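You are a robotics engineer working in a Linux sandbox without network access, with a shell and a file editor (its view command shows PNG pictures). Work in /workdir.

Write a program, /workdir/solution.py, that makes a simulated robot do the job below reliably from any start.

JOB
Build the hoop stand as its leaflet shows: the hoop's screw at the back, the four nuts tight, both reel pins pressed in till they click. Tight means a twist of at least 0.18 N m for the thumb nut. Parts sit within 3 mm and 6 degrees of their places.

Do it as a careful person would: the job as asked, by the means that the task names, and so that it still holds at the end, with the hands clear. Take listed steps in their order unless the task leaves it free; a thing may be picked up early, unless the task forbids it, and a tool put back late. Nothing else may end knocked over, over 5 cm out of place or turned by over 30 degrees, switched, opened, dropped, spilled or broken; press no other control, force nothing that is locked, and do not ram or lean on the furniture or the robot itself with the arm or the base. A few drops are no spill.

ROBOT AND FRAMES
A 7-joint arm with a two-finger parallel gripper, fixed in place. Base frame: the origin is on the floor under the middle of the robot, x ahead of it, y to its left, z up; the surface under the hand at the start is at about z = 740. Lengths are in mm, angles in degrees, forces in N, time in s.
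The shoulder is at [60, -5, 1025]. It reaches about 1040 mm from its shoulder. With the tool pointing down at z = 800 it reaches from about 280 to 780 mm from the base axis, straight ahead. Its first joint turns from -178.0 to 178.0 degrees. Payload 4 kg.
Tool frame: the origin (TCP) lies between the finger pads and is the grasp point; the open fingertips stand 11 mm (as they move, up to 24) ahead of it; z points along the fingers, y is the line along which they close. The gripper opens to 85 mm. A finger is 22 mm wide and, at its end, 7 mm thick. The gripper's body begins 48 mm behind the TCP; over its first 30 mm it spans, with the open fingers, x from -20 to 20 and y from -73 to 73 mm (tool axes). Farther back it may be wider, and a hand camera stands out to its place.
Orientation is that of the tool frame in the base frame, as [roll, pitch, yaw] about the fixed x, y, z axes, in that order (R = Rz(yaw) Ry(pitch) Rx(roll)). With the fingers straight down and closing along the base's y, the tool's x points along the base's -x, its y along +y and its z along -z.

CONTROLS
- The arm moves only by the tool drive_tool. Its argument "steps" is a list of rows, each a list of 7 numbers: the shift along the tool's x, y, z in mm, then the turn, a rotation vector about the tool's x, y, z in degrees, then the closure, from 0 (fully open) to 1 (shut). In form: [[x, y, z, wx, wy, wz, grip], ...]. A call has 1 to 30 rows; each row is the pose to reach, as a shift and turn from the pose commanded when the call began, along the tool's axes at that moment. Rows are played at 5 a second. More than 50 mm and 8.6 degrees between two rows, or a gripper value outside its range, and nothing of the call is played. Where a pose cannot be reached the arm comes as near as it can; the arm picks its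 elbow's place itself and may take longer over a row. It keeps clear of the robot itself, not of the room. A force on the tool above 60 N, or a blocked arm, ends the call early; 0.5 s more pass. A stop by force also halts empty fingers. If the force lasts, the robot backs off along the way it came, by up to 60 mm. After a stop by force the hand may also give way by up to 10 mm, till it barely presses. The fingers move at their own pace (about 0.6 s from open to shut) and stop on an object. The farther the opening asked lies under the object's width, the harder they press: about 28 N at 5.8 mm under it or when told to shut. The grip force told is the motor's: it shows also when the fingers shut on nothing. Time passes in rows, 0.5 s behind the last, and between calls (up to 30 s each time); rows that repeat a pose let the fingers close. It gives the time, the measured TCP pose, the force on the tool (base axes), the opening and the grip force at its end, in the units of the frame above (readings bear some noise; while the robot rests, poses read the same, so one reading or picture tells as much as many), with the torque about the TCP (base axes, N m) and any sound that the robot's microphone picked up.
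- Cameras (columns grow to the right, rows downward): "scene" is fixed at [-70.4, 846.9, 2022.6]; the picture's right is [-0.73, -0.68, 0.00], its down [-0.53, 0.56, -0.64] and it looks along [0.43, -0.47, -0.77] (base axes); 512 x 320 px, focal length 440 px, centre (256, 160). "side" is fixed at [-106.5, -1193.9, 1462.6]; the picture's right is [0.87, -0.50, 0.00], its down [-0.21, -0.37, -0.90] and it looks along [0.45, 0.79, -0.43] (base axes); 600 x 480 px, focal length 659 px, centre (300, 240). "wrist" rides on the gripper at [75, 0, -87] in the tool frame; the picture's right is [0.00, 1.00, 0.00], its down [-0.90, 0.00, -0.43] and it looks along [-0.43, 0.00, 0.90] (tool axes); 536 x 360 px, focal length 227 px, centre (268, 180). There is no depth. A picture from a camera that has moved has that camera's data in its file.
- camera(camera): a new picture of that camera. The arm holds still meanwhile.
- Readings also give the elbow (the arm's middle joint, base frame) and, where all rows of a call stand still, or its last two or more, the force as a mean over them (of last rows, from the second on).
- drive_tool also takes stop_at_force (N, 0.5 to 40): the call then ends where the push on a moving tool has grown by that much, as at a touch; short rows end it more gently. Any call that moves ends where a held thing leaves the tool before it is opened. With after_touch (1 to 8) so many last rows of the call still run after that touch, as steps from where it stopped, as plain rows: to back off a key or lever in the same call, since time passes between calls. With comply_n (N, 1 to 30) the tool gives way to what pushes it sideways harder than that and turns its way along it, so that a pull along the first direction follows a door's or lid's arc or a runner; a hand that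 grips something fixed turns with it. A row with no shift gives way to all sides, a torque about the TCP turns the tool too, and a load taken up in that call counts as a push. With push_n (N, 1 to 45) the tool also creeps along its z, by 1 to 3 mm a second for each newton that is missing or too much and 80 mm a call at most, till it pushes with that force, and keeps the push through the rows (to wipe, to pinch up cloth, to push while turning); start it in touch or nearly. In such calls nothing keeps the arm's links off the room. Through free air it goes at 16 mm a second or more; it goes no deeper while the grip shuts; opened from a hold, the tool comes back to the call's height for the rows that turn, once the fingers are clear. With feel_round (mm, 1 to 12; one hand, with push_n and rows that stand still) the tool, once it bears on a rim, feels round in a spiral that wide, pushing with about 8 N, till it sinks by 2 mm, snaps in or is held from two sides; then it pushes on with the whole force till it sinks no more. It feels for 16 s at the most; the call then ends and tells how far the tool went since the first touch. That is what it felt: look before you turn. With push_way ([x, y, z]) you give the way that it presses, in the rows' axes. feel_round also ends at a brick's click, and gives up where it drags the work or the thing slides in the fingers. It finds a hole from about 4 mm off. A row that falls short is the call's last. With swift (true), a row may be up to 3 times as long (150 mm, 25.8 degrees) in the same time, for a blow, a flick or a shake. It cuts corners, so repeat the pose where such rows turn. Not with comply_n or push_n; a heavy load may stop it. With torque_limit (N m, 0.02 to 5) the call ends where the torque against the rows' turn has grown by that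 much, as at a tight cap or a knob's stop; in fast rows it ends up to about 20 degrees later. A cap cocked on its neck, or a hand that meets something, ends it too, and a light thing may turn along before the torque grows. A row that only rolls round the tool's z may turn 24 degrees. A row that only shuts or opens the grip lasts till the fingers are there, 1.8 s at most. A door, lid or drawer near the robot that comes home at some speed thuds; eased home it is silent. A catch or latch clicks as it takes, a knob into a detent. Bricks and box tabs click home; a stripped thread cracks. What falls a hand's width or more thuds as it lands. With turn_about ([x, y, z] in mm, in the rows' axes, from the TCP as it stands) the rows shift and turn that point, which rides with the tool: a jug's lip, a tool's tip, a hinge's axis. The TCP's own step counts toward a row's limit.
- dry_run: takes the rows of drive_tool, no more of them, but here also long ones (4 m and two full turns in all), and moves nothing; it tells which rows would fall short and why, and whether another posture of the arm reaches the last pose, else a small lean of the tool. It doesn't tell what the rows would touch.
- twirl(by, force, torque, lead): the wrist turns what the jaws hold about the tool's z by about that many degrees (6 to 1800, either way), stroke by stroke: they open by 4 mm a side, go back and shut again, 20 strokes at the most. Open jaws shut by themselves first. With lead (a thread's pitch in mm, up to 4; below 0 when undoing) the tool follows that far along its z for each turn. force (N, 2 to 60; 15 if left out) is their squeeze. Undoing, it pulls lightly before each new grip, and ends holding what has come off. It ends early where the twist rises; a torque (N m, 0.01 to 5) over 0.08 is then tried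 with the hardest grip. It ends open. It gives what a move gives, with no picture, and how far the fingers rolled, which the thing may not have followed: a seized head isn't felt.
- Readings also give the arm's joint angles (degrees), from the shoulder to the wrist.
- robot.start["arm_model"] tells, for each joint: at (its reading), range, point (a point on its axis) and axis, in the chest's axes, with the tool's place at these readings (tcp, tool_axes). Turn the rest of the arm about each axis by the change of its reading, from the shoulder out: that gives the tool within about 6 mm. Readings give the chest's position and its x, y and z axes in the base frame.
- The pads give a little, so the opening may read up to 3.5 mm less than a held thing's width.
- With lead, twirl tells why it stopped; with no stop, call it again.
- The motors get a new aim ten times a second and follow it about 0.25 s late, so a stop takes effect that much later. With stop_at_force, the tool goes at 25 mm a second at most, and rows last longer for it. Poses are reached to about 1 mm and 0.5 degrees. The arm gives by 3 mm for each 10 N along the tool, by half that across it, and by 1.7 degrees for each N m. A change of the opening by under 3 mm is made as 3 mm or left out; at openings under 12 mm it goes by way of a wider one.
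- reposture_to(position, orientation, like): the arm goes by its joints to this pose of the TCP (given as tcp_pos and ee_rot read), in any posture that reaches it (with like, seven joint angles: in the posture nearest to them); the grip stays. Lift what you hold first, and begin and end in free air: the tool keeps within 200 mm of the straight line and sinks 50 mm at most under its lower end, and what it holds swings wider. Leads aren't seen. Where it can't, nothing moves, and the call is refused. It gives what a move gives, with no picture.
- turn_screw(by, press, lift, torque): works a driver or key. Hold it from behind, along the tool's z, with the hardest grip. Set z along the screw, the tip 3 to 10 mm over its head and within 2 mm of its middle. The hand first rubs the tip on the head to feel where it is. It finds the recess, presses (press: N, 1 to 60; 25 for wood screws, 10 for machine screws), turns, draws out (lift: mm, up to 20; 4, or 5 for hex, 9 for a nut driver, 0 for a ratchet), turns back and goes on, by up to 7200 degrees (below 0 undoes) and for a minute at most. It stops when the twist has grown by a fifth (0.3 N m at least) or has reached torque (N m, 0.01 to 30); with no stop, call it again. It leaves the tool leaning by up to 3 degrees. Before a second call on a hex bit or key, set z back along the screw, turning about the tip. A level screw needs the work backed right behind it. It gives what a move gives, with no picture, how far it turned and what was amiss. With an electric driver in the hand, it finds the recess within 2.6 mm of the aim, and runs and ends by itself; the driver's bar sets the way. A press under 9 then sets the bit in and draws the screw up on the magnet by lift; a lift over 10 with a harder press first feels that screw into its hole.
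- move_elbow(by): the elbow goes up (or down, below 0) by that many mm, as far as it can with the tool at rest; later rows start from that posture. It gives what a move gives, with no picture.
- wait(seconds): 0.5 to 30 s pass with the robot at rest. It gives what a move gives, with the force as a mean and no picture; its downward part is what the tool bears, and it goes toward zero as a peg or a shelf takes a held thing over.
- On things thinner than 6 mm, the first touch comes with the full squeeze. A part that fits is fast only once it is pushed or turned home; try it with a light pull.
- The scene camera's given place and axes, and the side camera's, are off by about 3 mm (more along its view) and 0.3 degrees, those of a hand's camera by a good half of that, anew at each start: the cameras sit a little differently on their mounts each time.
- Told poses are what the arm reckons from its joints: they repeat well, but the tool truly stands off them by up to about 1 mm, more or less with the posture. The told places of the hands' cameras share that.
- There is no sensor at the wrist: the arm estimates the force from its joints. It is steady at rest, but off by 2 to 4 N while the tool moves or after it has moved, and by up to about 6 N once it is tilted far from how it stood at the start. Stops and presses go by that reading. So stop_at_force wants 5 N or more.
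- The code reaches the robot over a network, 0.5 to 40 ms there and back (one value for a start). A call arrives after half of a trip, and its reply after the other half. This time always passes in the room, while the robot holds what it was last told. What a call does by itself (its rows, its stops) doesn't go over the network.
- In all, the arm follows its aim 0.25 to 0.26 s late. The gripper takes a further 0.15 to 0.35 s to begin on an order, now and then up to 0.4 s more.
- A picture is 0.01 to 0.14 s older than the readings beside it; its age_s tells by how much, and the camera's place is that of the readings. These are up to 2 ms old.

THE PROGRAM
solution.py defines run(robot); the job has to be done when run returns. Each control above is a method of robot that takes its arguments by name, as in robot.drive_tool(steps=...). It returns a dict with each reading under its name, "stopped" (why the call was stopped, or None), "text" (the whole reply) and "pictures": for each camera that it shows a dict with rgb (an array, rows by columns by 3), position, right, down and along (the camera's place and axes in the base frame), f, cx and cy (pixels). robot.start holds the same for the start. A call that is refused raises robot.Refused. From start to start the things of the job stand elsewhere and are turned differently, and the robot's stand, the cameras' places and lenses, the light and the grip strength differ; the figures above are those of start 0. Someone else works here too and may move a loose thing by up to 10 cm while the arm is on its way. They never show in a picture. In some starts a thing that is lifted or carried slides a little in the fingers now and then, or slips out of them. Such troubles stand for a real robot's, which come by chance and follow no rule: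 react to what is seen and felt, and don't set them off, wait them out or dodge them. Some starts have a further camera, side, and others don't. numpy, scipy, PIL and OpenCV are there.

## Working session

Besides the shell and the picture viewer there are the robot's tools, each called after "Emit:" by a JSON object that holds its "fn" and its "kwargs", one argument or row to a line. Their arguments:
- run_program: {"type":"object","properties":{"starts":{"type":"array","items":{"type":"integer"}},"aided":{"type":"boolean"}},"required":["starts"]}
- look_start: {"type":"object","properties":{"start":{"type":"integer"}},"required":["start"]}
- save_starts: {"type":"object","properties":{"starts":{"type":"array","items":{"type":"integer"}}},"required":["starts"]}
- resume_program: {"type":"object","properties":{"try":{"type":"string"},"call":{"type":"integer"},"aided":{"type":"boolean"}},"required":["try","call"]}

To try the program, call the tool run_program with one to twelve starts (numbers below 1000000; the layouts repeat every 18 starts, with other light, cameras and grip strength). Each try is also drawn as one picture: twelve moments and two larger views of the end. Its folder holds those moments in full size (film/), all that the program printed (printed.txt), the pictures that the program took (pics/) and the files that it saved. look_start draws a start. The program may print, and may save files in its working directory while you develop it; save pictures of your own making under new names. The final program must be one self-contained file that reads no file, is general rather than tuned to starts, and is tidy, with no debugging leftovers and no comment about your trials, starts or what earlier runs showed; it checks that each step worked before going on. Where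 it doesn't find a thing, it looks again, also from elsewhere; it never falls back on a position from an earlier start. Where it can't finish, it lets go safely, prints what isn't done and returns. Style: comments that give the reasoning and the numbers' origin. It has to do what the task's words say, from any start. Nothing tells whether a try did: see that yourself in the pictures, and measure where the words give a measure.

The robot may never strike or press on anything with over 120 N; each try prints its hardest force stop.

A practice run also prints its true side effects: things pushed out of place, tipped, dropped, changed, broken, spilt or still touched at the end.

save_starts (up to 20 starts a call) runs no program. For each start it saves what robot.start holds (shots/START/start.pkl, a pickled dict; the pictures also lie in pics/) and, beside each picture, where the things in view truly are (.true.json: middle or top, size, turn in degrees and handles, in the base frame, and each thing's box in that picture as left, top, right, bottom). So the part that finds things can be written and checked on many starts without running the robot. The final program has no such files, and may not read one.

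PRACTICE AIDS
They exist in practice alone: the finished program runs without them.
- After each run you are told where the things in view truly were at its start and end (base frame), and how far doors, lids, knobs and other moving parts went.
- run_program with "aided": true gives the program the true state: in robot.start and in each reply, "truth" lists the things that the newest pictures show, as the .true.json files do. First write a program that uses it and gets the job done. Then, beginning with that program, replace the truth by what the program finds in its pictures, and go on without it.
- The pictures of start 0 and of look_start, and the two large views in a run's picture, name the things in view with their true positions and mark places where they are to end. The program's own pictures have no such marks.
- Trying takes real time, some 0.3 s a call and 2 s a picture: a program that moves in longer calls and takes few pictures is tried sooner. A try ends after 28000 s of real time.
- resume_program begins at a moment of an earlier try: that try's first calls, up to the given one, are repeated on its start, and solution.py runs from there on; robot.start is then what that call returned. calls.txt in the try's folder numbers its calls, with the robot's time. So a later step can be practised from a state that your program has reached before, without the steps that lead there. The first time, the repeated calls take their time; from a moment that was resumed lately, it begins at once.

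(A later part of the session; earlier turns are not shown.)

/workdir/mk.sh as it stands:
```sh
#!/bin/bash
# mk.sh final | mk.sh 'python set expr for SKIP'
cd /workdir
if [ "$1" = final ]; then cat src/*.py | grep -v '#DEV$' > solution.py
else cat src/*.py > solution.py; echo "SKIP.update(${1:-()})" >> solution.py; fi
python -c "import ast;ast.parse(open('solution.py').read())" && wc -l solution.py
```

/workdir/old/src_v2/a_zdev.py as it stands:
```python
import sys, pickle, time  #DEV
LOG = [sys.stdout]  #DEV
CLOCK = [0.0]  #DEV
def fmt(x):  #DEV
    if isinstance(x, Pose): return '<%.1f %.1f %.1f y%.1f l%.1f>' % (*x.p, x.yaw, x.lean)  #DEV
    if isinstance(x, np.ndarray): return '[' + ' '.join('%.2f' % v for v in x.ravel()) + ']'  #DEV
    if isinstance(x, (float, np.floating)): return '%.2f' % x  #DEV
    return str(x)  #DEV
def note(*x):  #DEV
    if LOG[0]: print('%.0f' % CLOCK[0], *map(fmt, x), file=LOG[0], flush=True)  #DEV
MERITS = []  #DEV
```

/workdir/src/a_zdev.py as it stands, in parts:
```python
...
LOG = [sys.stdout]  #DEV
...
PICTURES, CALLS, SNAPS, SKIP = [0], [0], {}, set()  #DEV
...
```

```bash
cd /workdir; cat src/d_world.py src/f_plan.py
```

```text
# ---------------------------------------------------------------- the things on the table

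STEP = 2.5  # cell of the plans of the table; about a pixel of a survey picture
HALF_TURN = Pose.flat(0, 0, 0, 180)


class Thing:
    """One thing on the table. A lost one keeps its last pose, so that the hand still avoids it.

    place: its pose in the base's frame once it is built in. failures: tool poses in which a grip on it failed.
    """

    def __init__(self, kind, pose):
        self.kind, self.pose, self.lost, self.place, self.failures = kind, pose, False, None, []

    @property
    def middle(self):
        return self.pose(self.kind.middle)


class Chart:
    """Pictures laid over each other on level planes: they agree only where a surface really is."""

    def __init__(self, views, corner, size):
        self.views, self.corner, self.size = views, np.array(corner, float), size
        x, y = np.meshgrid(corner[0] + STEP * np.arange(size[0]), corner[1] + STEP * np.arange(size[1]))
        self.weights = [np.float32(300 ** 2 / ((x - eye[0]) ** 2 + (y - eye[1]) ** 2 + (TABLE - eye[2]) ** 2))
                        for eye in (view.camera.p for view in views)]
        self.unexplained = [view.clear.copy() for view in views]

    def explain(self, thing):
        """Sets aside the pixels that a known thing accounts for."""
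        for view, unexplained in zip(self.views, self.unexplained):
            if thing.kind is LEAFLET:
                covered = view.silhouette(LEAFLET, thing.pose)
            else:
                covered = view.silhouette(thing.kind, thing.pose) * view.colour(thing.kind.colour)
            unexplained *= 1 - cv2.dilate(covered, np.ones((5, 5), np.uint8))

    def layer(self, colour, z):
        """For each cell at height z, the share of the pictures that show this colour there.

        A picture in which a known thing is in the way counts a quarter.
        """
        total = 0
        for view, weight, unexplained in zip(self.views, self.weights, self.unexplained):
            votes = np.dstack([view.colour(colour) * unexplained, 0.75 * unexplained + 0.25 * view.clear])
            total = total + weight[..., None] * cv2.warpPerspective(
                votes, view.plane(self.corner, STEP, z), self.size, flags=cv2.INTER_LINEAR | cv2.WARP_INVERSE_MAP)
        return total[..., 0] / (total[..., 1] + 0.01)

    def candidates(self, kind, rest, allowed):
        """The best few poses like `rest`, shifted and turned on the table, with their scores.

        A pose scores by the thing's colour within its cross-sections and by the lack of it round them.
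        """
        lying = rest.lean > 45
        levels = [rest(kind.middle)[2]] if lying or kind.height < 30 else [rest.p[2] + 4, rest.p[2] + kind.height - 4]
        if kind in (PIN, HOOP) and not lying:
            levels = [rest.p[2] + (17 if kind is PIN else 2)]  # the collar, the cloth
        layers = [self.layer(kind.colour, z) for z in levels]
        marks = self.layer(kind.mark, rest(kind.middle)[2]) if kind.mark else None
        reach = int((kind.size + 12) / STEP)
        cells = np.stack(np.meshgrid(*[STEP * np.arange(-reach, reach + 1)] * 2, [0.0]), -1)[:, :, 0]
        period = (180 if kind.reversible else 360) if lying else kind.period
        yaws = np.arange(0, max(period, 1), 5 if kind.size > 60 else 10)
        if kind is LEAFLET:  # it faces the robot
            yaws = yaws[heading(yaws + 90)[:, :2] @ (self.corner + STEP * np.array(self.size) / 2) > 0]
        best, turns = np.zeros(allowed.shape, np.float32), np.zeros(allowed.shape)
        for yaw in yaws:
            into = (Pose.flat(0, 0, 0, yaw) @ rest).inverse()
            score = 0
            for z, layer in zip(levels, layers):
                depth = kind.distance(into(cells + z * UP), kind.colours)
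                inside, outside = depth < 0.5, (depth < 10) & (kind.distance(into(cells + z * UP)) > 2.5)
                kernel = inside / inside.sum() - outside / outside.sum()
                score = score + cv2.filter2D(layer, -1, kernel, borderType=cv2.BORDER_CONSTANT) / len(levels)
            if kind.mark:
                inside = np.min([kind.distance(into(cells + z * UP), [kind.mark])
                                 for z in rest(kind.middle)[2] + np.array([0, 5])], 0) < 1
                marked = cv2.filter2D(marks, -1, inside / inside.sum(), borderType=cv2.BORDER_CONSTANT)
                score = score * np.minimum(marked / 0.1, 1) + 0.1 * marked
            turns[score > best] = yaw
            best = np.maximum(best, score)
        best *= allowed
        for _ in range(3):
            row, column = np.unravel_index(best.argmax(), best.shape)
            if best[row, column] > 0.2:
                yield best[row, column], Pose.flat(*(self.corner + STEP * np.array([column, row])), 0, turns[row, column]) @ rest
            cv2.circle(best, (int(column), int(row)), int(0.6 * kind.size / STEP), 0, -1)


class World:
    """The table and what stands on it, kept up to date from the hand camera's pictures."""

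    def __init__(self, views):
        self.things, self.mount, self.mat = [], np.zeros(6), mat_tone(views)
        for view in views:
            self.adopt(view)
        # The table is the hull of the largest patch of mat within the arm's reach.
        chart = Chart(views, (-700, -1200), (800, 960))
        mat = cv2.morphologyEx(np.uint8(chart.layer("mat", TABLE) > 0.4), cv2.MORPH_OPEN, np.ones((5, 5), np.uint8))
        patches = cv2.findContours(mat, cv2.RETR_EXTERNAL, cv2.CHAIN_APPROX_SIMPLE)[0]
        if not patches:
            raise Impasse("the table is not in sight")
        hull = cv2.convexHull(max(patches, key=cv2.contourArea))
        left, top, *size = cv2.boundingRect(hull)
        self.corner, self.size = chart.corner + STEP * np.array([left - 2, top - 2]), (size[0] + 4, size[1] + 4)
        self.table = cv2.fillPoly(np.zeros(self.size[::-1], np.uint8), [hull - [left - 2, top - 2]], 1)

    @property
    def centre(self):
        return self.corner + STEP * np.mean(np.nonzero(self.table), 1)[::-1]

    def adopt(self, view):
        view.camera = view.told.stepped(self.mount)
        view.sort_colours(self.mat)
        return view

    def all(self, kind):
        return [thing for thing in self.things if thing.kind is kind]

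    @property
    def base(self):
        return self.all(BASE)[0]

    def missing(self):
        return [kind for kind in KINDS if sum(not thing.lost for thing in self.all(kind)) < kind.count]

    def move(self, thing, pose):
        """Gives a thing its new pose; the parts that are built in go along with the base."""
        thing.pose, thing.lost = pose, False
        for part in self.things:
            if thing.kind is BASE and part.place is not None:
                part.pose = pose @ part.place

    def distances(self, points, skip=None):
        """For each solid that comes near, its distance from each of the points."""
        low, high = points.min(0) - 30, points.max(0) + 30
        for thing in self.things:
            if thing is not skip and np.linalg.norm(np.clip(thing.middle, low, high) - thing.middle) < thing.kind.size:
                local = thing.pose.inverse()(points)
                yield from (solid.distance(local) for solid in thing.kind.solids)

    def rests(self, kind):
        """The ways in which a loose thing may rest, each with the cells in which it may."""
        def top_of(thing):
            plan = (thing.pose(thing.kind.solids[0].corners)[:, :2] - self.corner) / STEP
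            return cv2.fillPoly(np.zeros_like(self.table), [np.int32(plan)], 1)

        grounds = [(TABLE, self.table)]
        if kind.grip and kind not in (PILLAR, BLOCK):
            grounds += [(TABLE + BASE.height, top_of(base)) for base in self.all(BASE)]
        if kind is PIN:
            yield from ((Pose((TABLE + 10) * UP), top_of(block)) for block in self.all(BLOCK))
        for z, cells in grounds:
            if kind is not PIN:
                yield Pose(z * UP), cells
            if kind.lying:
                yield kind.lying.shifted(z * UP), cells

    @staticmethod
    def measure(views, kind, pose, leeway=5.0):
        """Fits a resting thing in the four pictures that show it best."""
        views = sorted((view for view in views if view.sight(kind, pose) > 0.3),
                       key=lambda view: np.linalg.norm(view.camera.p - pose.p) / view.sight(kind, pose))[:4]
        turn = 6.0 if kind.period or pose.lean > 45 else 0.0
        return fit_edges(views, kind, pose, [leeway, leeway, 0, 0, 0, turn], (8, 4, 2, 1.5) if leeway > 2 else (3, 1.5))

    def search(self, views, kinds=KINDS):
        """Looks in these pictures for every thing of these kinds that is missing."""
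        chart = Chart(views, self.corner, self.size)
        for view, unexplained in zip(views, chart.unexplained):
            unexplained *= cv2.warpPerspective(self.table, view.plane(self.corner, STEP, TABLE), view.shape[::-1])
        for thing in self.things:
            if not thing.lost:
                chart.explain(thing)
        for kind in kinds:
            while kind in self.missing():
                found = [self.judge(views, kind, score, pose) for rest, cells in self.rests(kind)
                         for score, pose in chart.candidates(kind, rest, cells)]
                merit, pose = max(found, key=lambda pair: pair[0], default=(0, None))
                note('found', kind.name, [round(float(m), 2) for m, _ in found], pose); MERITS.append((kind.name, [round(float(m), 2) for m, p in found if p is pose or apart(p.p, pose.p) < 15]))  #DEV
                if merit < 0.3:
                    break
                if len(self.all(kind)) < kind.count:
                    self.things.append(Thing(kind, pose))
                    thing = self.things[-1]
                else:
                    thing = min((old for old in self.all(kind) if old.lost), key=lambda old: apart(old.pose.p, pose.p))
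                self.move(thing, pose)
                chart.explain(thing)

    def judge(self, views, kind, score, pose):
        """Merit and exact pose of a candidate."""
        if kind is LEAFLET:
            return score, pose
        if kind is BASE and self.all(BASE) and self.base.pose.gap(pose)[1] > 90:
            pose = pose @ HALF_TURN
        fit = self.measure(views, kind, pose)
        middle = fit.pose(kind.middle)
        if any(other.kind.distance(other.pose.inverse()(middle)) < 0 for other in self.things if not other.lost):
            return 0.0, pose
        # Only pins are laid out on their sides; anything else is taken as fallen on clear evidence alone.
        return np.sqrt(score * fit.share) * (0.9 if pose.lean > 45 and kind is not PIN else 1.0), fit.pose

    def refit(self, view, thing):
        """Measures a thing again in one close picture; False if its edges aren't there."""
        kind, pose = thing.kind, thing.pose
        turn = 6.0 if kind.period or pose.lean > 45 else 0.0
        fit = fit_edges([view], kind, pose, [1.5, 1.5, 0, 0, 0, turn / 4], (3, 2, 1.5))
        # Wider searches must do clearly better. Only its small screw tells the hoop's turn.
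        for yaw in (0, 10, -10, 20, -20) if kind is HOOP else (0,):
            wide = fit_edges([view], kind, pose @ Pose.flat(0, 0, 0, yaw), [5, 5, 0, 0, 0, turn], (10, 5, 2.5, 1.5))
            if wide.count > fit.count + (4 if kind is HOOP else 0.15 * fit.count):
                fit = wide
        note('  refit', kind.name, fit.share, fit.count, fit.pose.p - pose.p, wrap(fit.pose.yaw - pose.yaw))  #DEV
        good = fit.count >= 12 and fit.share > (0.3 if kind is BASE else 0.45)
        if good:
            self.move(thing, fit.pose)
        return good

    def notice_losses(self, view, sure=()):
        """Marks as lost the loose things that have left bare mat behind."""
        for thing in self.things:
            kind = thing.kind
            if not (thing.lost or thing in sure or kind is LEAFLET) and thing.place is None and view.sight(kind, thing.pose) > 0.6:
                covered = np.max([view.silhouette(kind, thing.pose, colour) for colour in kind.colours], 0)
                covered = cv2.erode(covered, np.ones((3, 3), np.uint8)) * view.clear
                bare = (covered * view.colour("mat")).sum() / max(covered.sum(), 1)
                thing.lost = covered.sum() > 100 and bare > (0.08 if kind is BASE else 0.5)
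                if thing.lost: note('lost', kind.name, thing.pose, bare)  #DEV

    def review(self, view, target=None, held=None):
        """Brings the near things up to date from one picture. The target is lost unless its edges are found."""
        def near(thing):
            if thing.kind is BASE:
                return apart(thing.middle, view.camera.p) < 250
            return (thing.place is None and thing.kind is not LEAFLET and view.sight(thing.kind, thing.pose) > 0.5
                    and np.linalg.norm(thing.middle - view.camera.p) < 250 + thing.kind.size)

        sure = [thing for thing in self.things
                if thing is held or not thing.lost and (thing is target or near(thing)) and self.refit(view, thing)]
        self.notice_losses(view, sure)
        if target and target not in sure:
            target.lost = True
        kinds = [kind for kind in self.missing() if kind is not LEAFLET]
        if kinds:
            self.search([view], kinds)

    def calibrate(self, views):
        """Finds the camera's seat on the hand from pictures of the base with the hand turned several ways.

        These close pictures also tell, by the holes, which way round the base stands.
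        """
        fit = max((fit_edges(views, BASE, pose, [3, 3, 0.5, 0, 0, 1], (6, 3, 2, 1.5), calibrate=True)
                   for pose in (self.base.pose, self.base.pose @ HALF_TURN)), key=lambda way: way.count)
        note('calibrate', fit.pose, fit.share, fit.mount)  #DEV
        if fit.share > 0.4:
            self.mount = fit.mount
            self.move(self.base, Pose([*fit.pose.p[:2], TABLE], fit.pose.R))
        return fit.share > 0.4


# ---------------------------------------------------------------- planning

TIGHT_SPOT = 1.5  # the crowding of a hand that has 2.5 mm to spare


def tip_ahead(opening):
    """How far the fingertips stand ahead of the TCP: they swing on 57 mm links, 11 when open, 25 when shut."""
    return np.sqrt(57.15 ** 2 - (opening / 2 - 5) ** 2) - 32.1


def box_points(spacing, *sides):
    axes = [np.linspace(low, high, int(np.ceil((high - low) / spacing)) + 1) for low, high in sides]
    grid = np.stack(np.meshgrid(*axes), -1).reshape(-1, 3)
    return grid[((grid == grid.min(0)) | (grid == grid.max(0))).any(1)]


@functools.lru_cache(None)
def hand_points(opening):
    """Points on the hand in the tool frame: fingertip, finger, knuckle; palm, body and camera (6 mm oversize)."""
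    tip, pad = tip_ahead(opening), opening / 2
    finger = np.vstack([box_points(5.5, (-11, 11), (pad, pad + 7), (tip - 8, tip)),
                        box_points(7, (-11, 11), (pad, pad + 14), (tip - 45, tip - 8)),
                        box_points(10, (-20, 20), (max(pad, 10), pad + 32), (-48, tip - 45))])
    return np.vstack([finger, finger * [1, -1, 1],
                      box_points(10, (-20, 20), (-55, 55), (-78, -48)),
                      box_points(16, (-61, 51), (-51, 51), (-300, -72)),
                      box_points(14, (39, 106), (-51, 51), (-126, -74))])


def crowding(world, pose, opening, skip=None):
    """The cost of bringing the hand straight down to this pose: 0 in free air, infinite if it would touch.

    Heights are known better than places, so what lies just under the fingertips costs little.
    """
    points = pose(hand_points(round(opening)))
    if points[:, 2].min() < TABLE + 1:
        return np.inf
    cost = 0.0
    for distance in world.distances(np.vstack([points + z * UP for z in (0, 5, 35)]), skip):
        if distance.min() < 1.2:
            return np.inf
        cost += 4 * np.exp(-distance[len(points):].min() / 2.5)
    return cost


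def cheapest(options, price):
    """The (cost, result) of the best option. Options are (least cost, item); price(item) gives (more cost, result)."""
    best = (np.inf, None)
    for least, item in sorted(options, key=lambda option: option[0]):
        if least > best[0] - 0.3:
            break
        more, result = price(item)
        if least + more < best[0]:
            best = (least + more, result)
    return best


class Seat:
    """A part's place in the base's frame, `depth` under the height at which it may first touch.

    Within `slack` of its place the part is past every edge on which it could catch.
    """

    def __init__(self, kind, at, z, depth, slack, force=6.0):
        self.kind, self.pose, self.depth, self.slack, self.force = kind, Pose([*at, z]), depth, slack, force
        self.part, self.done = None, False


class Grip:
    """The pads' middles (10 behind the tips) on a part's `spot`, raised till no finger corner is under `floor`."""

    def __init__(self, part, spot, yaw, tilt, width, floor):
        point, lean = part(spot), np.radians(abs(tilt))
        rise = max(floor - (point[2] - 10 * np.cos(lean) - 11 * np.sin(lean)), 0)
        self.pose = tool(point + rise * UP, yaw, tilt) @ Pose([0, 0, 10 - tip_ahead(width)])
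        self.part, self.width, self.tilt, self.opening, self.crowding = part, width, tilt, None, None
        self.hold = self.pose.inverse() @ part
        self.slant = 180 - self.hold.lean  # the tool's lean when the part stands upright


# Grips on a lying pin as (place along it, width, turn from its foot, tilt). With the fingers leaning
# toward the foot it can go straight into its hole; the others serve to lay it down elsewhere.
PIN_GRIPS = ([(place, 6, 0, tilt) for place in (38, 45) for tilt in (55, 50, 62)]
             + [(place, width, turn, 0) for place, width in ((36, 6), (48, 6), (60, 6), (69, 6), (15, 18), (8, 18))
                for turn in (0, 180)] + [(35, 70, turn, 0) for turn in (90, -90)])
TILTS = (0, 10, -10, 20, -20, 25, 32, 40, 50, 60)


def grips(kind, pose):
    """Every way to grip a part that stands or lies like this."""
    width, height, floor = kind.grip
    if pose.lean < 45:
        spots = [(0 * UP, yaw) for yaw in range(0, 360, 15)]
        if kind.wall:
            spots = [(kind.wall[0] * heading(way), pose.yaw + way + side) for way in kind.wall[1] for side in (90, -90)]
        if kind is BLOCK:
            spots = [(x * heading(0), pose.yaw + side) for x in (0, 18, -18, 34, -34) for side in (0, 180)]
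        return [Grip(pose, spot + height * UP, yaw, tilt, width, pose.p[2] + floor) for spot, yaw in spots for tilt in TILTS]
    ground = pose.p[2] - kind.lying.p[2]
    ways = [pose] + [pose @ Pose(kind.height * UP, rot([180, 0, 0]))] * kind.reversible
    choices = PIN_GRIPS if kind is PIN else [(height, width, 0, 60), (height, width, 0, 50), (kind.height / 2, width, 0, 0)]
    return [Grip(way, place * UP, bearing(-way.R[:, 2]) + turn, tilt, span, ground + 1.5)
            for way in ways for place, span, turn, tilt in choices]


class Planner:
    """Chooses grips, turns, resting places and routes that the arm reaches and that leave room round the hand."""

    def __init__(self, arm, world):
        self.arm, self.chain, self.world = arm, arm.chain, world

    def strain(self, pose):
        """A small cost that keeps the last joint near its middle."""
        return 0.003 * abs(self.chain.polar(pose)[5])

    def price(self, pose, opening, rise, skip=None):
        return crowding(self.world, pose, opening, skip) if self.chain.reaches(pose, rise) else np.inf

    def seating(self, thing, grip, seat):
        """Cost and pose, in the base's frame, of the best turn in which to bring the part to its seat."""
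        def price(place):
            pose = self.world.base.pose @ place @ grip.hold.inverse()
            return self.price(pose, grip.width + 10, seat.depth + 75, thing), place

        places = [seat.pose @ Pose.flat(0, 0, 0, turn) for turn in range(0, 360, thing.kind.period or 15)]
        return cheapest([(self.strain(self.world.base.pose @ place @ grip.hold.inverse()), place) for place in places], price)

    def grip(self, thing, seat=None, steady=False):
        """The best grip for bringing a thing to its seat, or without a seat the best upright one; None if there is none.

        A grip costs 2.5 for each further grip that it calls for. With steady, the hand would rather not turn.
        """
        def detour(grip):
            if seat is None or grip.slant <= thing.kind.tilt:
                return 0.0
            return 2.5 if grip.slant < 65 or thing.kind is PIN else 5.0

        def least_cost(grip):
            cost = 0.012 * abs(grip.tilt) + self.strain(grip.pose) + detour(grip)
            cost += 1.5 * sum(np.less(grip.pose.gap(failure), (6, 20)).all() for failure in thing.failures)
            return cost + (0.7 if steady and self.arm.pose.gap(grip.pose)[1] > 7 else 0.0)

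        def price(grip):
            if not self.chain.reaches(grip.pose, 120):
                return np.inf, None
            grip.crowding, grip.opening = min((crowding(self.world, grip.pose, opening), opening)
                                              for opening in (min(grip.width + 20, 85), grip.width + 13, grip.width + 8))
            if grip.crowding < np.inf:  # nor may the jaws catch anything else as they shut
                grip.crowding = max(grip.crowding, crowding(self.world, grip.pose, grip.width, thing))
            if seat and grip.crowding < np.inf and not detour(grip):
                return grip.crowding + min(self.seating(thing, grip, seat)[0], 2.5), grip
            return grip.crowding, grip

        choices = [grip for grip in grips(thing.kind, thing.pose) if seat or grip.tilt == 0]
        return cheapest([(least_cost(grip), grip) for grip in choices], price)[1]

    def hindrance(self, thing, seat):
        """A loose neighbour without which the thing could be gripped with ease, and a grip on that neighbour."""
        world = self.world
        loose = [other for other in world.things if other.kind.grip and other is not thing and other.place is None and not other.lost]
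        for other in sorted(loose, key=lambda other: other.kind.distance(other.pose.inverse()(thing.middle)))[:3]:
            world.things.remove(other)
            grip = self.grip(thing, seat)
            world.things.append(other)
            if grip and grip.crowding < TIGHT_SPOT and self.grip(other):
                return other, self.grip(other)
        return None, None

    def lookout(self, grip):
        """The grip's pose drawn back along the fingers, which brings the part to the picture's middle."""
        poses = [grip.pose @ Pose([0, 0, -back]) for back in (65, 90, 120, 160)]
        return next((pose for pose in poses if self.price(pose, grip.opening, 60) < 0.5), grip.pose.shifted(80 * UP))

    def resting_place(self, thing, grip):
        """A pose on free table for the held part, from which it can be gripped better."""
        world, kind = self.world, thing.kind
        if kind is BLOCK:  # it is no part of the stand, and has to stay within 50 of its place
            poses = [grip.part.shifted(30 * heading(way)) for way in range(0, 360, 20)]
            return max((pose for pose in poses if self.price(pose @ grip.hold.inverse(), grip.width + 12, 60, thing) < 1), default=None,
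                       key=lambda pose: min((near.min() for near in world.distances(pose(kind.solids[0].rim + 5 * UP), thing)), default=99))
        upright = grip.slant < 65 and kind is not PIN
        rest = Pose(TABLE * UP) if upright else kind.lying.shifted(TABLE * UP)
        if not upright and (grip.pose @ grip.hold).lean < 45:
            return None
        inland = cv2.distanceTransform(world.table, cv2.DIST_L2, 3)[::8, ::8] * STEP
        rows, columns = np.nonzero(inland > kind.size + 40)
        spots = np.c_[world.corner + 8 * STEP * np.c_[columns, rows], 0 * rows]
        room = np.min(list(world.distances(spots + (TABLE + 5) * UP, thing)), 0) - kind.size
        options = []
        for spot, free in zip(spots, room):
            azimuth, radius = bearing(spot - self.chain.foot), apart(spot, self.chain.foot)
            if free > 12 and 330 < radius < 680:
                cost = 3 * np.exp(-free / 25) + apart(spot, thing.pose.p) / 400 + abs(radius - 550) / 200
                options.append((cost, (spot, azimuth)))

        def price(option):
            spot, azimuth = option
            poses = [Pose.flat(*spot, azimuth + turn) @ rest for turn in (range(0, 360, 30) if upright else (0, 30, -30, 60, -60))]
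            return cheapest([(self.strain(pose @ grip.hold.inverse()), pose) for pose in poses], price_turn)

        def price_turn(pose):
            cost = self.price(pose @ grip.hold.inverse(), grip.width + 12, 120, thing)
            if not upright:
                follow = grips(kind, pose)[0]
                cost += self.price(follow.pose, follow.width + 13, 120, thing)
            return cost, pose

        return cheapest(sorted(options, key=lambda option: option[0])[:60], price)[1]

    def route(self, goal, held=None, hold=None):
        """The middle part of the way to the goal: round the arm's foot, as low as leaves 18 mm over everything.

        Where the leaflet is in the way, or the arm can't lift so far out, the hand is drawn in toward the robot.
        """
        def corners_over(polar, level, limit):
            z = max(polar[2], level)
            return [np.r_[polar[:2], z if polar[1] <= limit else min(z, polar[2] + 60), polar[3:]],
                    np.r_[polar[0], min(polar[1], limit), z, polar[3:]]]

        chain, angles = self.chain, self.chain.solve(goal)
        if angles is None:
            raise Trouble("a pose is out of reach")
        start, end = chain.polar(self.arm.pose, self.arm.joints[6]), chain.polar(goal, angles[6])
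        points = hand_points(round(self.arm.width))[::2]
        if held:
            points = np.vstack([points, hold(held.kind.points)])
        ways = sorted(itertools.product(np.arange(min(start[2], end[2]), 1150, 20), (1000, 660, 580, 480, 380)),
                      key=lambda way: way[0] - way[1] / 4)
        for margin, way in itertools.product((18, 6), ways):
            corners = corners_over(start, *way) + corners_over(end, *way)[::-1]
            poses = chain.between(corners)
            swept = np.vstack([pose(points) for pose in poses])
            if (swept[:, 2].min() > TABLE + margin
                    and all(distance.min() > margin for distance in self.world.distances(swept, held))
                    and all(chain.solve(chain.pose(np.r_[corner[:5], 0])) is not None
                            for corner in corners if not np.array_equal(corner, start))):
                return poses
        raise Trouble("there is no free way to a pose")
```

```bash
cd /workdir; cat >> src/a_zdev.py <<'E'
    if LOG[0] not in (None, sys.stdout): pickle.dump(SNAPS, open('snaps.pkl', 'wb'))  #DEV
E
./mk.sh; tail -3 solution.py; nproc
```

```text
1517 solution.py
    print("Not done: " + ", ".join(undone) + "." if undone else "The hoop stand is built.")
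    note('END', CALLS[0]); pickle.dump(SNAPS, open('snaps.pkl', 'wb'))  #DEV
SKIP.update(())
2
```

Emit:
{"fn": "run_program", "kwargs": {
  "starts": [213,214,215,216,217,218,219,220]
}}

```text
start 213: the program ran to its end; ended at 63 s after 64 calls; force stops 0; side effects: none; picture: runs/024_start213/film.png
truly, at the start (base frame, mm): hoop stand base middle [604.0, 165.0, 801.0], turned -82.0 degrees; seat ring middle [459.0, 443.0, 746.0], turned -4.0 degrees; embroidery hoop middle [689.0, -121.0, 748.0], turned -5.0 degrees; clamp ring middle [659.0, 420.0, 744.0], turned -93.0 degrees; stand pillar middle [653.0, 622.0, 767.0], turned -7.0 degrees; stand pillar middle [448.0, 568.0, 767.0], turned -98.0 degrees; stand pillar middle [558.0, 602.0, 767.0], turned 159.0 degrees; stand pillar middle [384.0, 567.0, 767.0], turned 68.0 degrees; purple floss reel middle [555.0, -230.0, 761.0], turned 6.0 degrees; green floss reel middle [708.0, -289.0, 761.0], turned -24.0 degrees; pincushion middle [391.0, -74.0, 760.0], turned 6.0 degrees; thumb nut middle [381.0, 297.0, 747.0], turned -18.0 degrees; thumb nut middle [374.0, 167.0, 747.0], turned -34.0 degrees; thumb nut middle [433.0, 182.0, 747.0], turned 29.0 degrees; thumb nut middle [390.0, 7.0, 747.0], turned -86.0 degrees; reel pin middle [492.0, -30.0, 747.0], turned 116.0 degrees
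truly, at the end (base frame, mm): hoop stand base middle [604.0, 165.0, 801.0], turned -82.0 degrees; seat ring middle [459.0, 443.0, 746.0], turned -4.0 degrees; embroidery hoop middle [689.0, -121.0, 748.0], turned -5.0 degrees; clamp ring middle [659.0, 420.0, 744.0], turned -93.0 degrees; stand pillar middle [653.0, 622.0, 767.0], turned -7.0 degrees; stand pillar middle [448.0, 568.0, 767.0], turned -98.0 degrees; stand pillar middle [558.0, 602.0, 767.0], turned 159.0 degrees; stand pillar middle [384.0, 567.0, 767.0], turned 68.0 degrees; purple floss reel middle [555.0, -230.0, 761.0], turned 6.0 degrees; green floss reel middle [708.0, -289.0, 761.0], turned -24.0 degrees; pincushion middle [391.0, -74.0, 760.0], turned 6.0 degrees; thumb nut middle [381.0, 297.0, 747.0], turned -18.0 degrees; thumb nut middle [374.0, 167.0, 747.0], turned -34.0 degrees; thumb nut middle [433.0, 182.0, 747.0], turned 29.0 degrees; thumb nut middle [390.0, 7.0, 747.0], turned -86.0 degrees; reel pin middle [492.0, -30.0, 747.0], turned 116.0 degrees
Trying again: the arm did not get to its pose.
Trying again: drive_tool was refused: row 1 steps farther than a row can; nothing moved.
Trying again: the arm did not get to its pose.
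Trying again: the arm did not get to its pose.
Trying again: the arm did not get to its pose.
Trying again: the arm did not get to its pose.
Trying again: the arm did not get to its pose.
Trying again: the arm did not get to its pose.
Stopped: the same step keeps failing.
Not done: pillar, pillar, pillar, pillar, seat ring, hoop, clamp ring, thumb nut, thumb nut, thumb nut, thumb nut, reel pin, reel pin, green reel, purple reel, pincushion.

start 214: the program ran to its end; ended at 126 s after 109 calls; force stops 0; side effects: none; picture: runs/024_start214/film.png
truly, at the start (base frame, mm): hoop stand base middle [594.0, -35.0, 801.0], turned -89.0 degrees; seat ring middle [465.0, 237.0, 746.0], turned -82.0 degrees; embroidery hoop middle [702.0, -314.0, 748.0], turned -19.0 degrees; clamp ring middle [673.0, 237.0, 744.0], turned 179.0 degrees; stand pillar middle [588.0, 405.0, 767.0], turned 30.0 degrees; stand pillar middle [414.0, 357.0, 767.0], turned -172.0 degrees; stand pillar middle [489.0, 394.0, 767.0], turned 146.0 degrees; stand pillar middle [684.0, 364.0, 767.0], turned 101.0 degrees; purple floss reel middle [560.0, -432.0, 761.0], turned 22.0 degrees; green floss reel middle [661.0, -484.0, 761.0], turned 174.0 degrees; pincushion middle [419.0, -376.0, 760.0], turned -14.0 degrees; thumb nut middle [406.0, 88.0, 747.0], turned -131.0 degrees; thumb nut middle [422.0, -113.0, 747.0], turned -43.0 degrees; thumb nut middle [422.0, -33.0, 747.0], turned 131.0 degrees; thumb nut middle [385.0, -246.0, 747.0], turned 91.0 degrees; reel pin middle [456.0, -209.0, 747.0], turned 132.0 degrees
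truly, at the end (base frame, mm): hoop stand base middle [594.0, -35.0, 801.0], turned -89.0 degrees; seat ring middle [465.0, 237.0, 746.0], turned -82.0 degrees; embroidery hoop middle [702.0, -314.0, 748.0], turned -19.0 degrees; clamp ring middle [673.0, 237.0, 744.0], turned 179.0 degrees; stand pillar middle [588.0, 405.0, 767.0], turned 30.0 degrees; stand pillar middle [414.0, 357.0, 767.0], turned -172.0 degrees; stand pillar middle [489.0, 394.0, 767.0], turned 146.0 degrees; stand pillar middle [684.0, 364.0, 767.0], turned 101.0 degrees; purple floss reel middle [560.0, -432.0, 761.0], turned 22.0 degrees; green floss reel middle [661.0, -484.0, 761.0], turned 174.0 degrees; pincushion middle [419.0, -376.0, 760.0], turned -14.0 degrees; thumb nut middle [406.0, 88.0, 747.0], turned -131.0 degrees; thumb nut middle [422.0, -113.0, 747.0], turned -43.0 degrees; thumb nut middle [422.0, -33.0, 747.0], turned 131.0 degrees; thumb nut middle [385.0, -246.0, 747.0], turned 91.0 degrees; reel pin middle [456.0, -209.0, 747.0], turned 132.0 degrees
Trying again: the arm did not get to its pose.
Trying again: drive_tool was refused: row 1 steps farther than a row can; nothing moved.
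Trying again: the arm did not get to its pose.
Trying again: drive_tool was refused: row 1 steps farther than a row can; nothing moved.
Trying again: the arm did not get to its pose.
Trying again: drive_tool was refused: row 1 steps farther than a row can; nothing moved.
Trying again: the arm did not get to its pose.
Trying again: drive_tool was refused: row 1 steps farther than a row can; nothing moved.
Stopped: the same step keeps failing.
Not done: pillar, pillar, pillar, pillar, seat ring, hoop, clamp ring, thumb nut, thumb nut, thumb nut, thumb nut, reel pin, reel pin, green reel, purple reel, pincushion.

start 215: the program ran to its end; ended at 1634 s after 690 calls; force stops 0; side effects: none; picture: runs/024_start215/film.png
truly, at the start (base frame, mm): hoop stand base middle [414.0, 417.0, 801.0], turned -44.0 degrees; seat ring middle [175.0, 582.0, 746.0], turned -46.0 degrees; embroidery hoop middle [684.0, 329.0, 748.0], turned -46.0 degrees; clamp ring middle [352.0, 756.0, 744.0], turned -34.0 degrees; stand pillar middle [187.0, 768.0, 767.0], turned -96.0 degrees; stand pillar middle [2.0, 623.0, 767.0], turned 99.0 degrees; stand pillar middle [19.0, 565.0, 767.0], turned -22.0 degrees; stand pillar middle [519.0, 550.0, 767.0], turned 137.0 degrees; purple floss reel middle [788.0, 242.0, 761.0], turned 170.0 degrees; green floss reel middle [751.0, 192.0, 761.0], turned -23.0 degrees; pincushion middle [629.0, 149.0, 760.0], turned 43.0 degrees; thumb nut middle [225.0, 411.0, 747.0], turned 66.0 degrees; thumb nut middle [328.0, 278.0, 747.0], turned -99.0 degrees; thumb nut middle [377.0, 234.0, 747.0], turned -40.0 degrees; thumb nut middle [418.0, 179.0, 747.0], turned -81.0 degrees; reel pin middle [493.0, 239.0, 747.0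], turned 154.0 degrees
truly, at the end (base frame, mm): hoop stand base middle [413.0, 417.0, 801.0], turned -44.0 degrees; seat ring middle [384.0, 446.0, 823.0], turned -44.0 degrees; embroidery hoop middle [388.0, 449.0, 834.0], turned -47.0 degrees; clamp ring middle [384.0, 445.0, 846.0], turned -44.0 degrees; stand pillar middle [386.0, 360.0, 789.0], turned -76.0 degrees; stand pillar middle [299.0, 443.0, 789.0], turned 72.0 degrees; stand pillar middle [469.0, 447.0, 789.0], turned -59.0 degrees; stand pillar middle [382.0, 530.0, 789.0], turned 153.0 degrees; purple floss reel middle [527.0, 394.0, 793.0], turned -159.0 degrees; green floss reel middle [491.0, 354.0, 793.0], turned 8.0 degrees; pincushion middle [447.0, 309.0, 771.0], turned 44.0 degrees; thumb nut middle [386.0, 360.0, 858.0], turned -71.0 degrees; thumb nut middle [469.0, 447.0, 858.0], turned -74.0 degrees; thumb nut middle [299.0, 443.0, 858.0], turned -92.0 degrees; thumb nut middle [382.0, 530.0, 858.0], turned -57.0 degrees; reel pin middle [491.0, 354.0, 787.0], turned 166.0 degrees
Trying again: the part slipped out of the fingers.
The hoop stand is built.

start 216: the program ran to its end; ended at 2087 s after 654 calls; force stops 0; side effects: none; picture: runs/024_start216/film.png
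truly, at the start (base frame, mm): hoop stand base middle [497.0, 2.0, 801.0], turned -91.0 degrees; seat ring middle [506.0, 240.0, 746.0], turned -82.0 degrees; embroidery hoop middle [553.0, -261.0, 748.0], turned 97.0 degrees; clamp ring middle [711.0, 469.0, 744.0], turned -149.0 degrees; stand pillar middle [350.0, 461.0, 767.0], turned 88.0 degrees; stand pillar middle [451.0, 388.0, 767.0], turned 150.0 degrees; stand pillar middle [404.0, 457.0, 767.0], turned -7.0 degrees; stand pillar middle [639.0, 36.0, 767.0], turned 117.0 degrees; purple floss reel middle [475.0, -471.0, 761.0], turned -172.0 degrees; green floss reel middle [676.0, -393.0, 761.0], turned -113.0 degrees; pincushion middle [357.0, -51.0, 760.0], turned 6.0 degrees; thumb nut middle [327.0, 115.0, 747.0], turned -51.0 degrees; thumb nut middle [352.0, 28.0, 747.0], turned -67.0 degrees; thumb nut middle [299.0, -5.0, 747.0], turned -108.0 degrees; thumb nut middle [355.0, -113.0, 747.0], turned -94.0 degrees; reel pin middle [393.0, -269.0, 747.0], turned 170.0 degrees
truly, at the end (base frame, mm): hoop stand base middle [492.0, 9.0, 801.0], turned -95.0 degrees; seat ring middle [496.0, 49.0, 823.0], turned -95.0 degrees; embroidery hoop middle [501.0, 49.0, 834.0], turned -94.0 degrees; clamp ring middle [495.0, 49.0, 846.0], turned 175.0 degrees; stand pillar middle [550.0, -16.0, 789.0], turned 39.0 degrees; stand pillar middle [441.0, 114.0, 789.0], turned 115.0 degrees; stand pillar middle [561.0, 103.0, 789.0], turned -62.0 degrees; stand pillar middle [431.0, -5.0, 789.0], turned 112.0 degrees; purple floss reel middle [475.0, -471.0, 761.0], turned -172.0 degrees; green floss reel middle [676.0, -393.0, 761.0], turned -113.0 degrees; pincushion middle [357.0, -51.0, 760.0],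 turned 6.0 degrees; thumb nut middle [441.0, 114.0, 858.0], turned -178.0 degrees; thumb nut middle [561.0, 103.0, 858.0], turned -160.0 degrees; thumb nut middle [550.0, -16.0, 858.0], turned -74.0 degrees; thumb nut middle [430.0, -5.0, 858.0], turned -150.0 degrees; reel pin middle [393.0, -269.0, 747.0], turned 170.0 degrees
Trying again: a nut could not be turned: it turns too hard, or the strokes slip, at about 0.20 N m.
Stopped: the nuts do not stay tight.
Not done: reel pin, reel pin, green reel, purple reel, pincushion.

start 217: the program ran to its end; ended at 1870 s after 572 calls; force stops 0; side effects: none; picture: runs/024_start217/film.png
truly, at the start (base frame, mm): hoop stand base middle [580.0, 3.0, 801.0], turned -88.0 degrees; seat ring middle [455.0, 255.0, 746.0], turned -90.0 degrees; embroidery hoop middle [651.0, -261.0, 748.0], turned -9.0 degrees; clamp ring middle [664.0, 421.0, 744.0], turned -21.0 degrees; stand pillar middle [445.0, 467.0, 767.0], turned 108.0 degrees; stand pillar middle [570.0, 211.0, 767.0], turned -128.0 degrees; stand pillar middle [563.0, 274.0, 767.0], turned 109.0 degrees; stand pillar middle [436.0, 381.0, 767.0], turned 60.0 degrees; purple floss reel middle [494.0, -404.0, 761.0], turned -40.0 degrees; green floss reel middle [673.0, -475.0, 761.0], turned -174.0 degrees; pincushion middle [401.0, -402.0, 760.0], turned -142.0 degrees; thumb nut middle [389.0, 105.0, 747.0], turned -52.0 degrees; thumb nut middle [437.0, 50.0, 747.0], turned -57.0 degrees; thumb nut middle [382.0, -66.0, 747.0], turned 157.0 degrees; thumb nut middle [452.0, -217.0, 747.0], turned -179.0 degrees; reel pin middle [452.0, -174.0, 747.0], turned -74.0 degrees
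truly, at the end (base frame, mm): hoop stand base middle [579.0, 4.0, 801.0], turned -88.0 degrees; seat ring middle [578.0, 44.0, 823.0], turned -88.0 degrees; embroidery hoop middle [584.0, 44.0, 834.0], turned -90.0 degrees; clamp ring middle [578.0, 45.0, 846.0], turned -88.0 degrees; stand pillar middle [520.0, -18.0, 789.0], turned 65.0 degrees; stand pillar middle [515.0, 102.0, 789.0], turned -144.0 degrees; stand pillar middle [636.0, 106.0, 789.0], turned 92.0 degrees; stand pillar middle [640.0, -13.0, 789.0], turned 17.0 degrees; purple floss reel middle [494.0, -404.0, 761.0], turned -40.0 degrees; green floss reel middle [673.0, -475.0, 761.0], turned -174.0 degrees; pincushion middle [401.0, -402.0, 760.0], turned -142.0 degrees; thumb nut middle [515.0, 102.0, 858.0], turned -120.0 degrees; thumb nut middle [635.0, 107.0, 858.0], turned 179.0 degrees; thumb nut middle [640.0, -13.0, 858.0], turned 150.0 degrees; thumb nut middle [520.0, -18.0, 858.0], turned 115.0 degrees; reel pin middle [452.0, -174.0, 747.0], turned -74.0 degrees
Trying again: the jaws did not shut on the thumb nut.
Trying again: a nut could not be turned: it turns too hard, or the strokes slip, at about 0.23 N m.
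Stopped: the nuts do not stay tight.
Not done: reel pin, reel pin, green reel, purple reel, pincushion.

start 218: the program ran to its end; ended at 1959 s after 928 calls; force stops 0; side effects: stand pin1 on the floor; picture: runs/024_start218/film.png
truly, at the start (base frame, mm): hoop stand base middle [519.0, 374.0, 801.0], turned -48.0 degrees; seat ring middle [243.0, 463.0, 746.0], turned 34.0 degrees; embroidery hoop middle [757.0, 254.0, 748.0], turned 37.0 degrees; clamp ring middle [401.0, 646.0, 744.0], turned 143.0 degrees; stand pillar middle [267.0, 706.0, 767.0], turned 92.0 degrees; stand pillar middle [209.0, 728.0, 767.0], turned -174.0 degrees; stand pillar middle [153.0, 705.0, 767.0], turned -158.0 degrees; stand pillar middle [198.0, 601.0, 767.0], turned -20.0 degrees; purple floss reel middle [696.0, -64.0, 761.0], turned -147.0 degrees; green floss reel middle [734.0, 105.0, 761.0], turned -12.0 degrees; pincushion middle [640.0, 0.0, 760.0], turned -93.0 degrees; thumb nut middle [322.0, 292.0, 747.0], turned -83.0 degrees; thumb nut middle [410.0, 233.0, 747.0], turned 23.0 degrees; thumb nut middle [387.0, 186.0, 747.0], turned -21.0 degrees; thumb nut middle [462.0, 169.0, 747.0], turned 42.0 degrees; reel pin middle [569.0, 185.0, 747.0], turned -155.0 degrees
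truly, at the end (base frame, mm): hoop stand base middle [516.0, 380.0, 801.0], turned -48.0 degrees; seat ring middle [489.0, 410.0, 823.0], turned 42.0 degrees; embroidery hoop middle [494.0, 414.0, 834.0], turned -47.0 degrees; clamp ring middle [489.0, 410.0, 846.0], turned 132.0 degrees; stand pillar middle [493.0, 494.0, 789.0], turned 59.0 degrees; stand pillar middle [485.0, 325.0, 789.0], turned 151.0 degrees; stand pillar middle [405.0, 414.0, 789.0], turned 174.0 degrees; stand pillar middle [573.0, 406.0, 789.0], turned -58.0 degrees; purple floss reel middle [696.0, -64.0, 761.0], turned -147.0 degrees; green floss reel middle [734.0, 105.0, 761.0], turned -12.0 degrees; pincushion middle [640.0, 0.0, 760.0], turned -93.0 degrees; thumb nut middle [404.0, 414.0, 858.0], turned -148.0 degrees; thumb nut middle [493.0, 494.0, 858.0], turned 49.0 degrees; thumb nut middle [574.0, 405.0, 858.0], turned -47.0 degrees; thumb nut middle [485.0, 325.0, 858.0], turned -44.0 degrees; reel pin middle [629.0, 348.0, 787.0], turned -47.0 degrees
Trying again: the part slipped out of the fingers.
solution.py:352: RuntimeWarning: overflow encountered in multiply
  cv2.fillPoly(mask, [np.int32(outline * 16) for outline in outlines], 1, shift=4)
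solution.py:352: RuntimeWarning: invalid value encountered in cast
  cv2.fillPoly(mask, [np.int32(outline * 16) for outline in outlines], 1, shift=4)
Trying again: the jaws did not shut on the reel pin.
Trying again: the jaws did not shut on the reel pin.
Trying again: the jaws did not shut on the reel pin.
Trying again: the jaws did not shut on the reel pin.
Trying again: the jaws did not shut on the reel pin.
Trying again: the jaws did not shut on the reel pin.
Trying again: the reel pin is not where it was.
Trying again: the jaws did not shut on the reel pin.
Stopped: the same step keeps failing.
Not done: reel pin, green reel, purple reel, pincushion.

start 219: the program ran to its end; ended at 1986 s after 594 calls; force stops 0; side effects: none; picture: runs/024_start219/film.png
truly, at the start (base frame, mm): hoop stand base middle [515.0, -100.0, 801.0], turned -90.0 degrees; seat ring middle [414.0, 144.0, 746.0], turned -168.0 degrees; embroidery hoop middle [580.0, -392.0, 748.0], turned 0.0 degrees; clamp ring middle [606.0, 147.0, 744.0], turned 94.0 degrees; stand pillar middle [769.0, 282.0, 767.0], turned -93.0 degrees; stand pillar middle [461.0, 329.0, 767.0], turned 177.0 degrees; stand pillar middle [598.0, 394.0, 767.0], turned -40.0 degrees; stand pillar middle [680.0, -118.0, 767.0], turned -126.0 degrees; purple floss reel middle [400.0, -502.0, 761.0], turned 1.0 degrees; green floss reel middle [645.0, -527.0, 761.0], turned 177.0 degrees; pincushion middle [578.0, -559.0, 760.0], turned 101.0 degrees; thumb nut middle [324.0, -26.0, 747.0], turned -132.0 degrees; thumb nut middle [377.0, -193.0, 747.0], turned -77.0 degrees; thumb nut middle [301.0, -116.0, 747.0], turned 148.0 degrees; thumb nut middle [338.0, -246.0, 747.0],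 turned -130.0 degrees; reel pin middle [325.0, -340.0, 747.0], turned 147.0 degrees
truly, at the end (base frame, mm): hoop stand base middle [513.0, -100.0, 801.0], turned -89.0 degrees; seat ring middle [512.0, -60.0, 823.0], turned -179.0 degrees; embroidery hoop middle [518.0, -60.0, 834.0], turned -90.0 degrees; clamp ring middle [512.0, -60.0, 846.0], turned 91.0 degrees; stand pillar middle [453.0, -121.0, 789.0], turned -140.0 degrees; stand pillar middle [573.0, -119.0, 789.0], turned 119.0 degrees; stand pillar middle [570.0, 1.0, 789.0], turned -70.0 degrees; stand pillar middle [450.0, -1.0, 789.0], turned -110.0 degrees; purple floss reel middle [400.0, -502.0, 761.0], turned 1.0 degrees; green floss reel middle [645.0, -527.0, 761.0], turned 177.0 degrees; pincushion middle [578.0, -559.0, 760.0], turned 101.0 degrees; thumb nut middle [573.0, -119.0, 858.0], turned -180.0 degrees; thumb nut middle [571.0, 1.0, 858.0], turned -145.0 degrees; thumb nut middle [451.0, -1.0, 858.0], turned 84.0 degrees; thumb nut middle [453.0, -121.0, 858.0], turned -110.0 degrees; reel pin middle [325.0, -340.0, 747.0], turned 147.0 degrees
Trying again: a nut could not be turned: it turns too hard, or the strokes slip, at about 0.21 N m.
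Stopped: the nuts do not stay tight.
Not done: reel pin, reel pin, green reel, purple reel, pincushion.

start 220: the program ran to its end; ended at 695 s after 736 calls; force stops 0; side effects: none; picture: runs/024_start220/film.png
truly, at the start (base frame, mm): hoop stand base middle [508.0, -43.0, 801.0], turned -89.0 degrees; seat ring middle [344.0, 209.0, 746.0], turned -85.0 degrees; embroidery hoop middle [545.0, -304.0, 748.0], turned -15.0 degrees; clamp ring middle [534.0, 190.0, 744.0], turned -88.0 degrees; stand pillar middle [694.0, 318.0, 767.0], turned 48.0 degrees; stand pillar middle [417.0, 438.0, 767.0], turned 111.0 degrees; stand pillar middle [694.0, 378.0, 767.0], turned -83.0 degrees; stand pillar middle [442.0, 344.0, 767.0], turned 13.0 degrees; purple floss reel middle [299.0, -402.0, 761.0], turned -90.0 degrees; green floss reel middle [594.0, -516.0, 761.0], turned -101.0 degrees; pincushion middle [381.0, -413.0, 760.0], turned -141.0 degrees; thumb nut middle [352.0, 85.0, 747.0], turned -97.0 degrees; thumb nut middle [366.0, -37.0, 747.0], turned -13.0 degrees; thumb nut middle [301.0, -99.0, 747.0], turned 154.0 degrees; thumb nut middle [315.0, -173.0, 747.0], turned -26.0 degrees; reel pin middle [401.0, -259.0, 785.0], turned -86.0 degrees
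truly, at the end (base frame, mm): hoop stand base middle [501.0, -45.0, 801.0], turned -91.0 degrees; seat ring middle [502.0, -5.0, 823.0], turned -91.0 degrees; embroidery hoop middle [507.0, -6.0, 834.0], turned -91.0 degrees; clamp ring middle [501.0, -4.0, 846.0], turned -91.0 degrees; stand pillar middle [562.0, 54.0, 789.0], turned 14.0 degrees; stand pillar middle [442.0, 56.0, 789.0], turned 68.0 degrees; stand pillar middle [440.0, -64.0, 789.0], turned -119.0 degrees; stand pillar middle [560.0, -65.0, 789.0], turned -48.0 degrees; purple floss reel middle [299.0, -402.0, 761.0], turned -90.0 degrees; green floss reel middle [594.0, -516.0, 761.0], turned -101.0 degrees; pincushion middle [381.0, -413.0, 760.0], turned -141.0 degrees; thumb nut middle [352.0, 85.0, 747.0], turned -97.0 degrees; thumb nut middle [366.0, -37.0, 747.0], turned -13.0 degrees; thumb nut middle [647.0, -70.0, 753.0], turned -93.0 degrees; thumb nut middle [315.0, -173.0, 747.0], turned -26.0 degrees; reel pin middle [401.0, -259.0, 785.0], turned -86.0 degrees
Trying again: there is no room to grip the thumb nut.
Trying again: there is no room to grip the thumb nut.
Trying again: there is no room to grip the thumb nut.
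Trying again: there is no room to grip the thumb nut.
Trying again: there is no room to grip the thumb nut.
Trying again: there is no room to grip the thumb nut.
Trying again: there is no room to grip the thumb nut.
Trying again: there is no room to grip the thumb nut.
Stopped: the same step keeps failing.
Not done: thumb nut, thumb nut, thumb nut, thumb nut, reel pin, reel pin, green reel, purple reel, pincushion.
```

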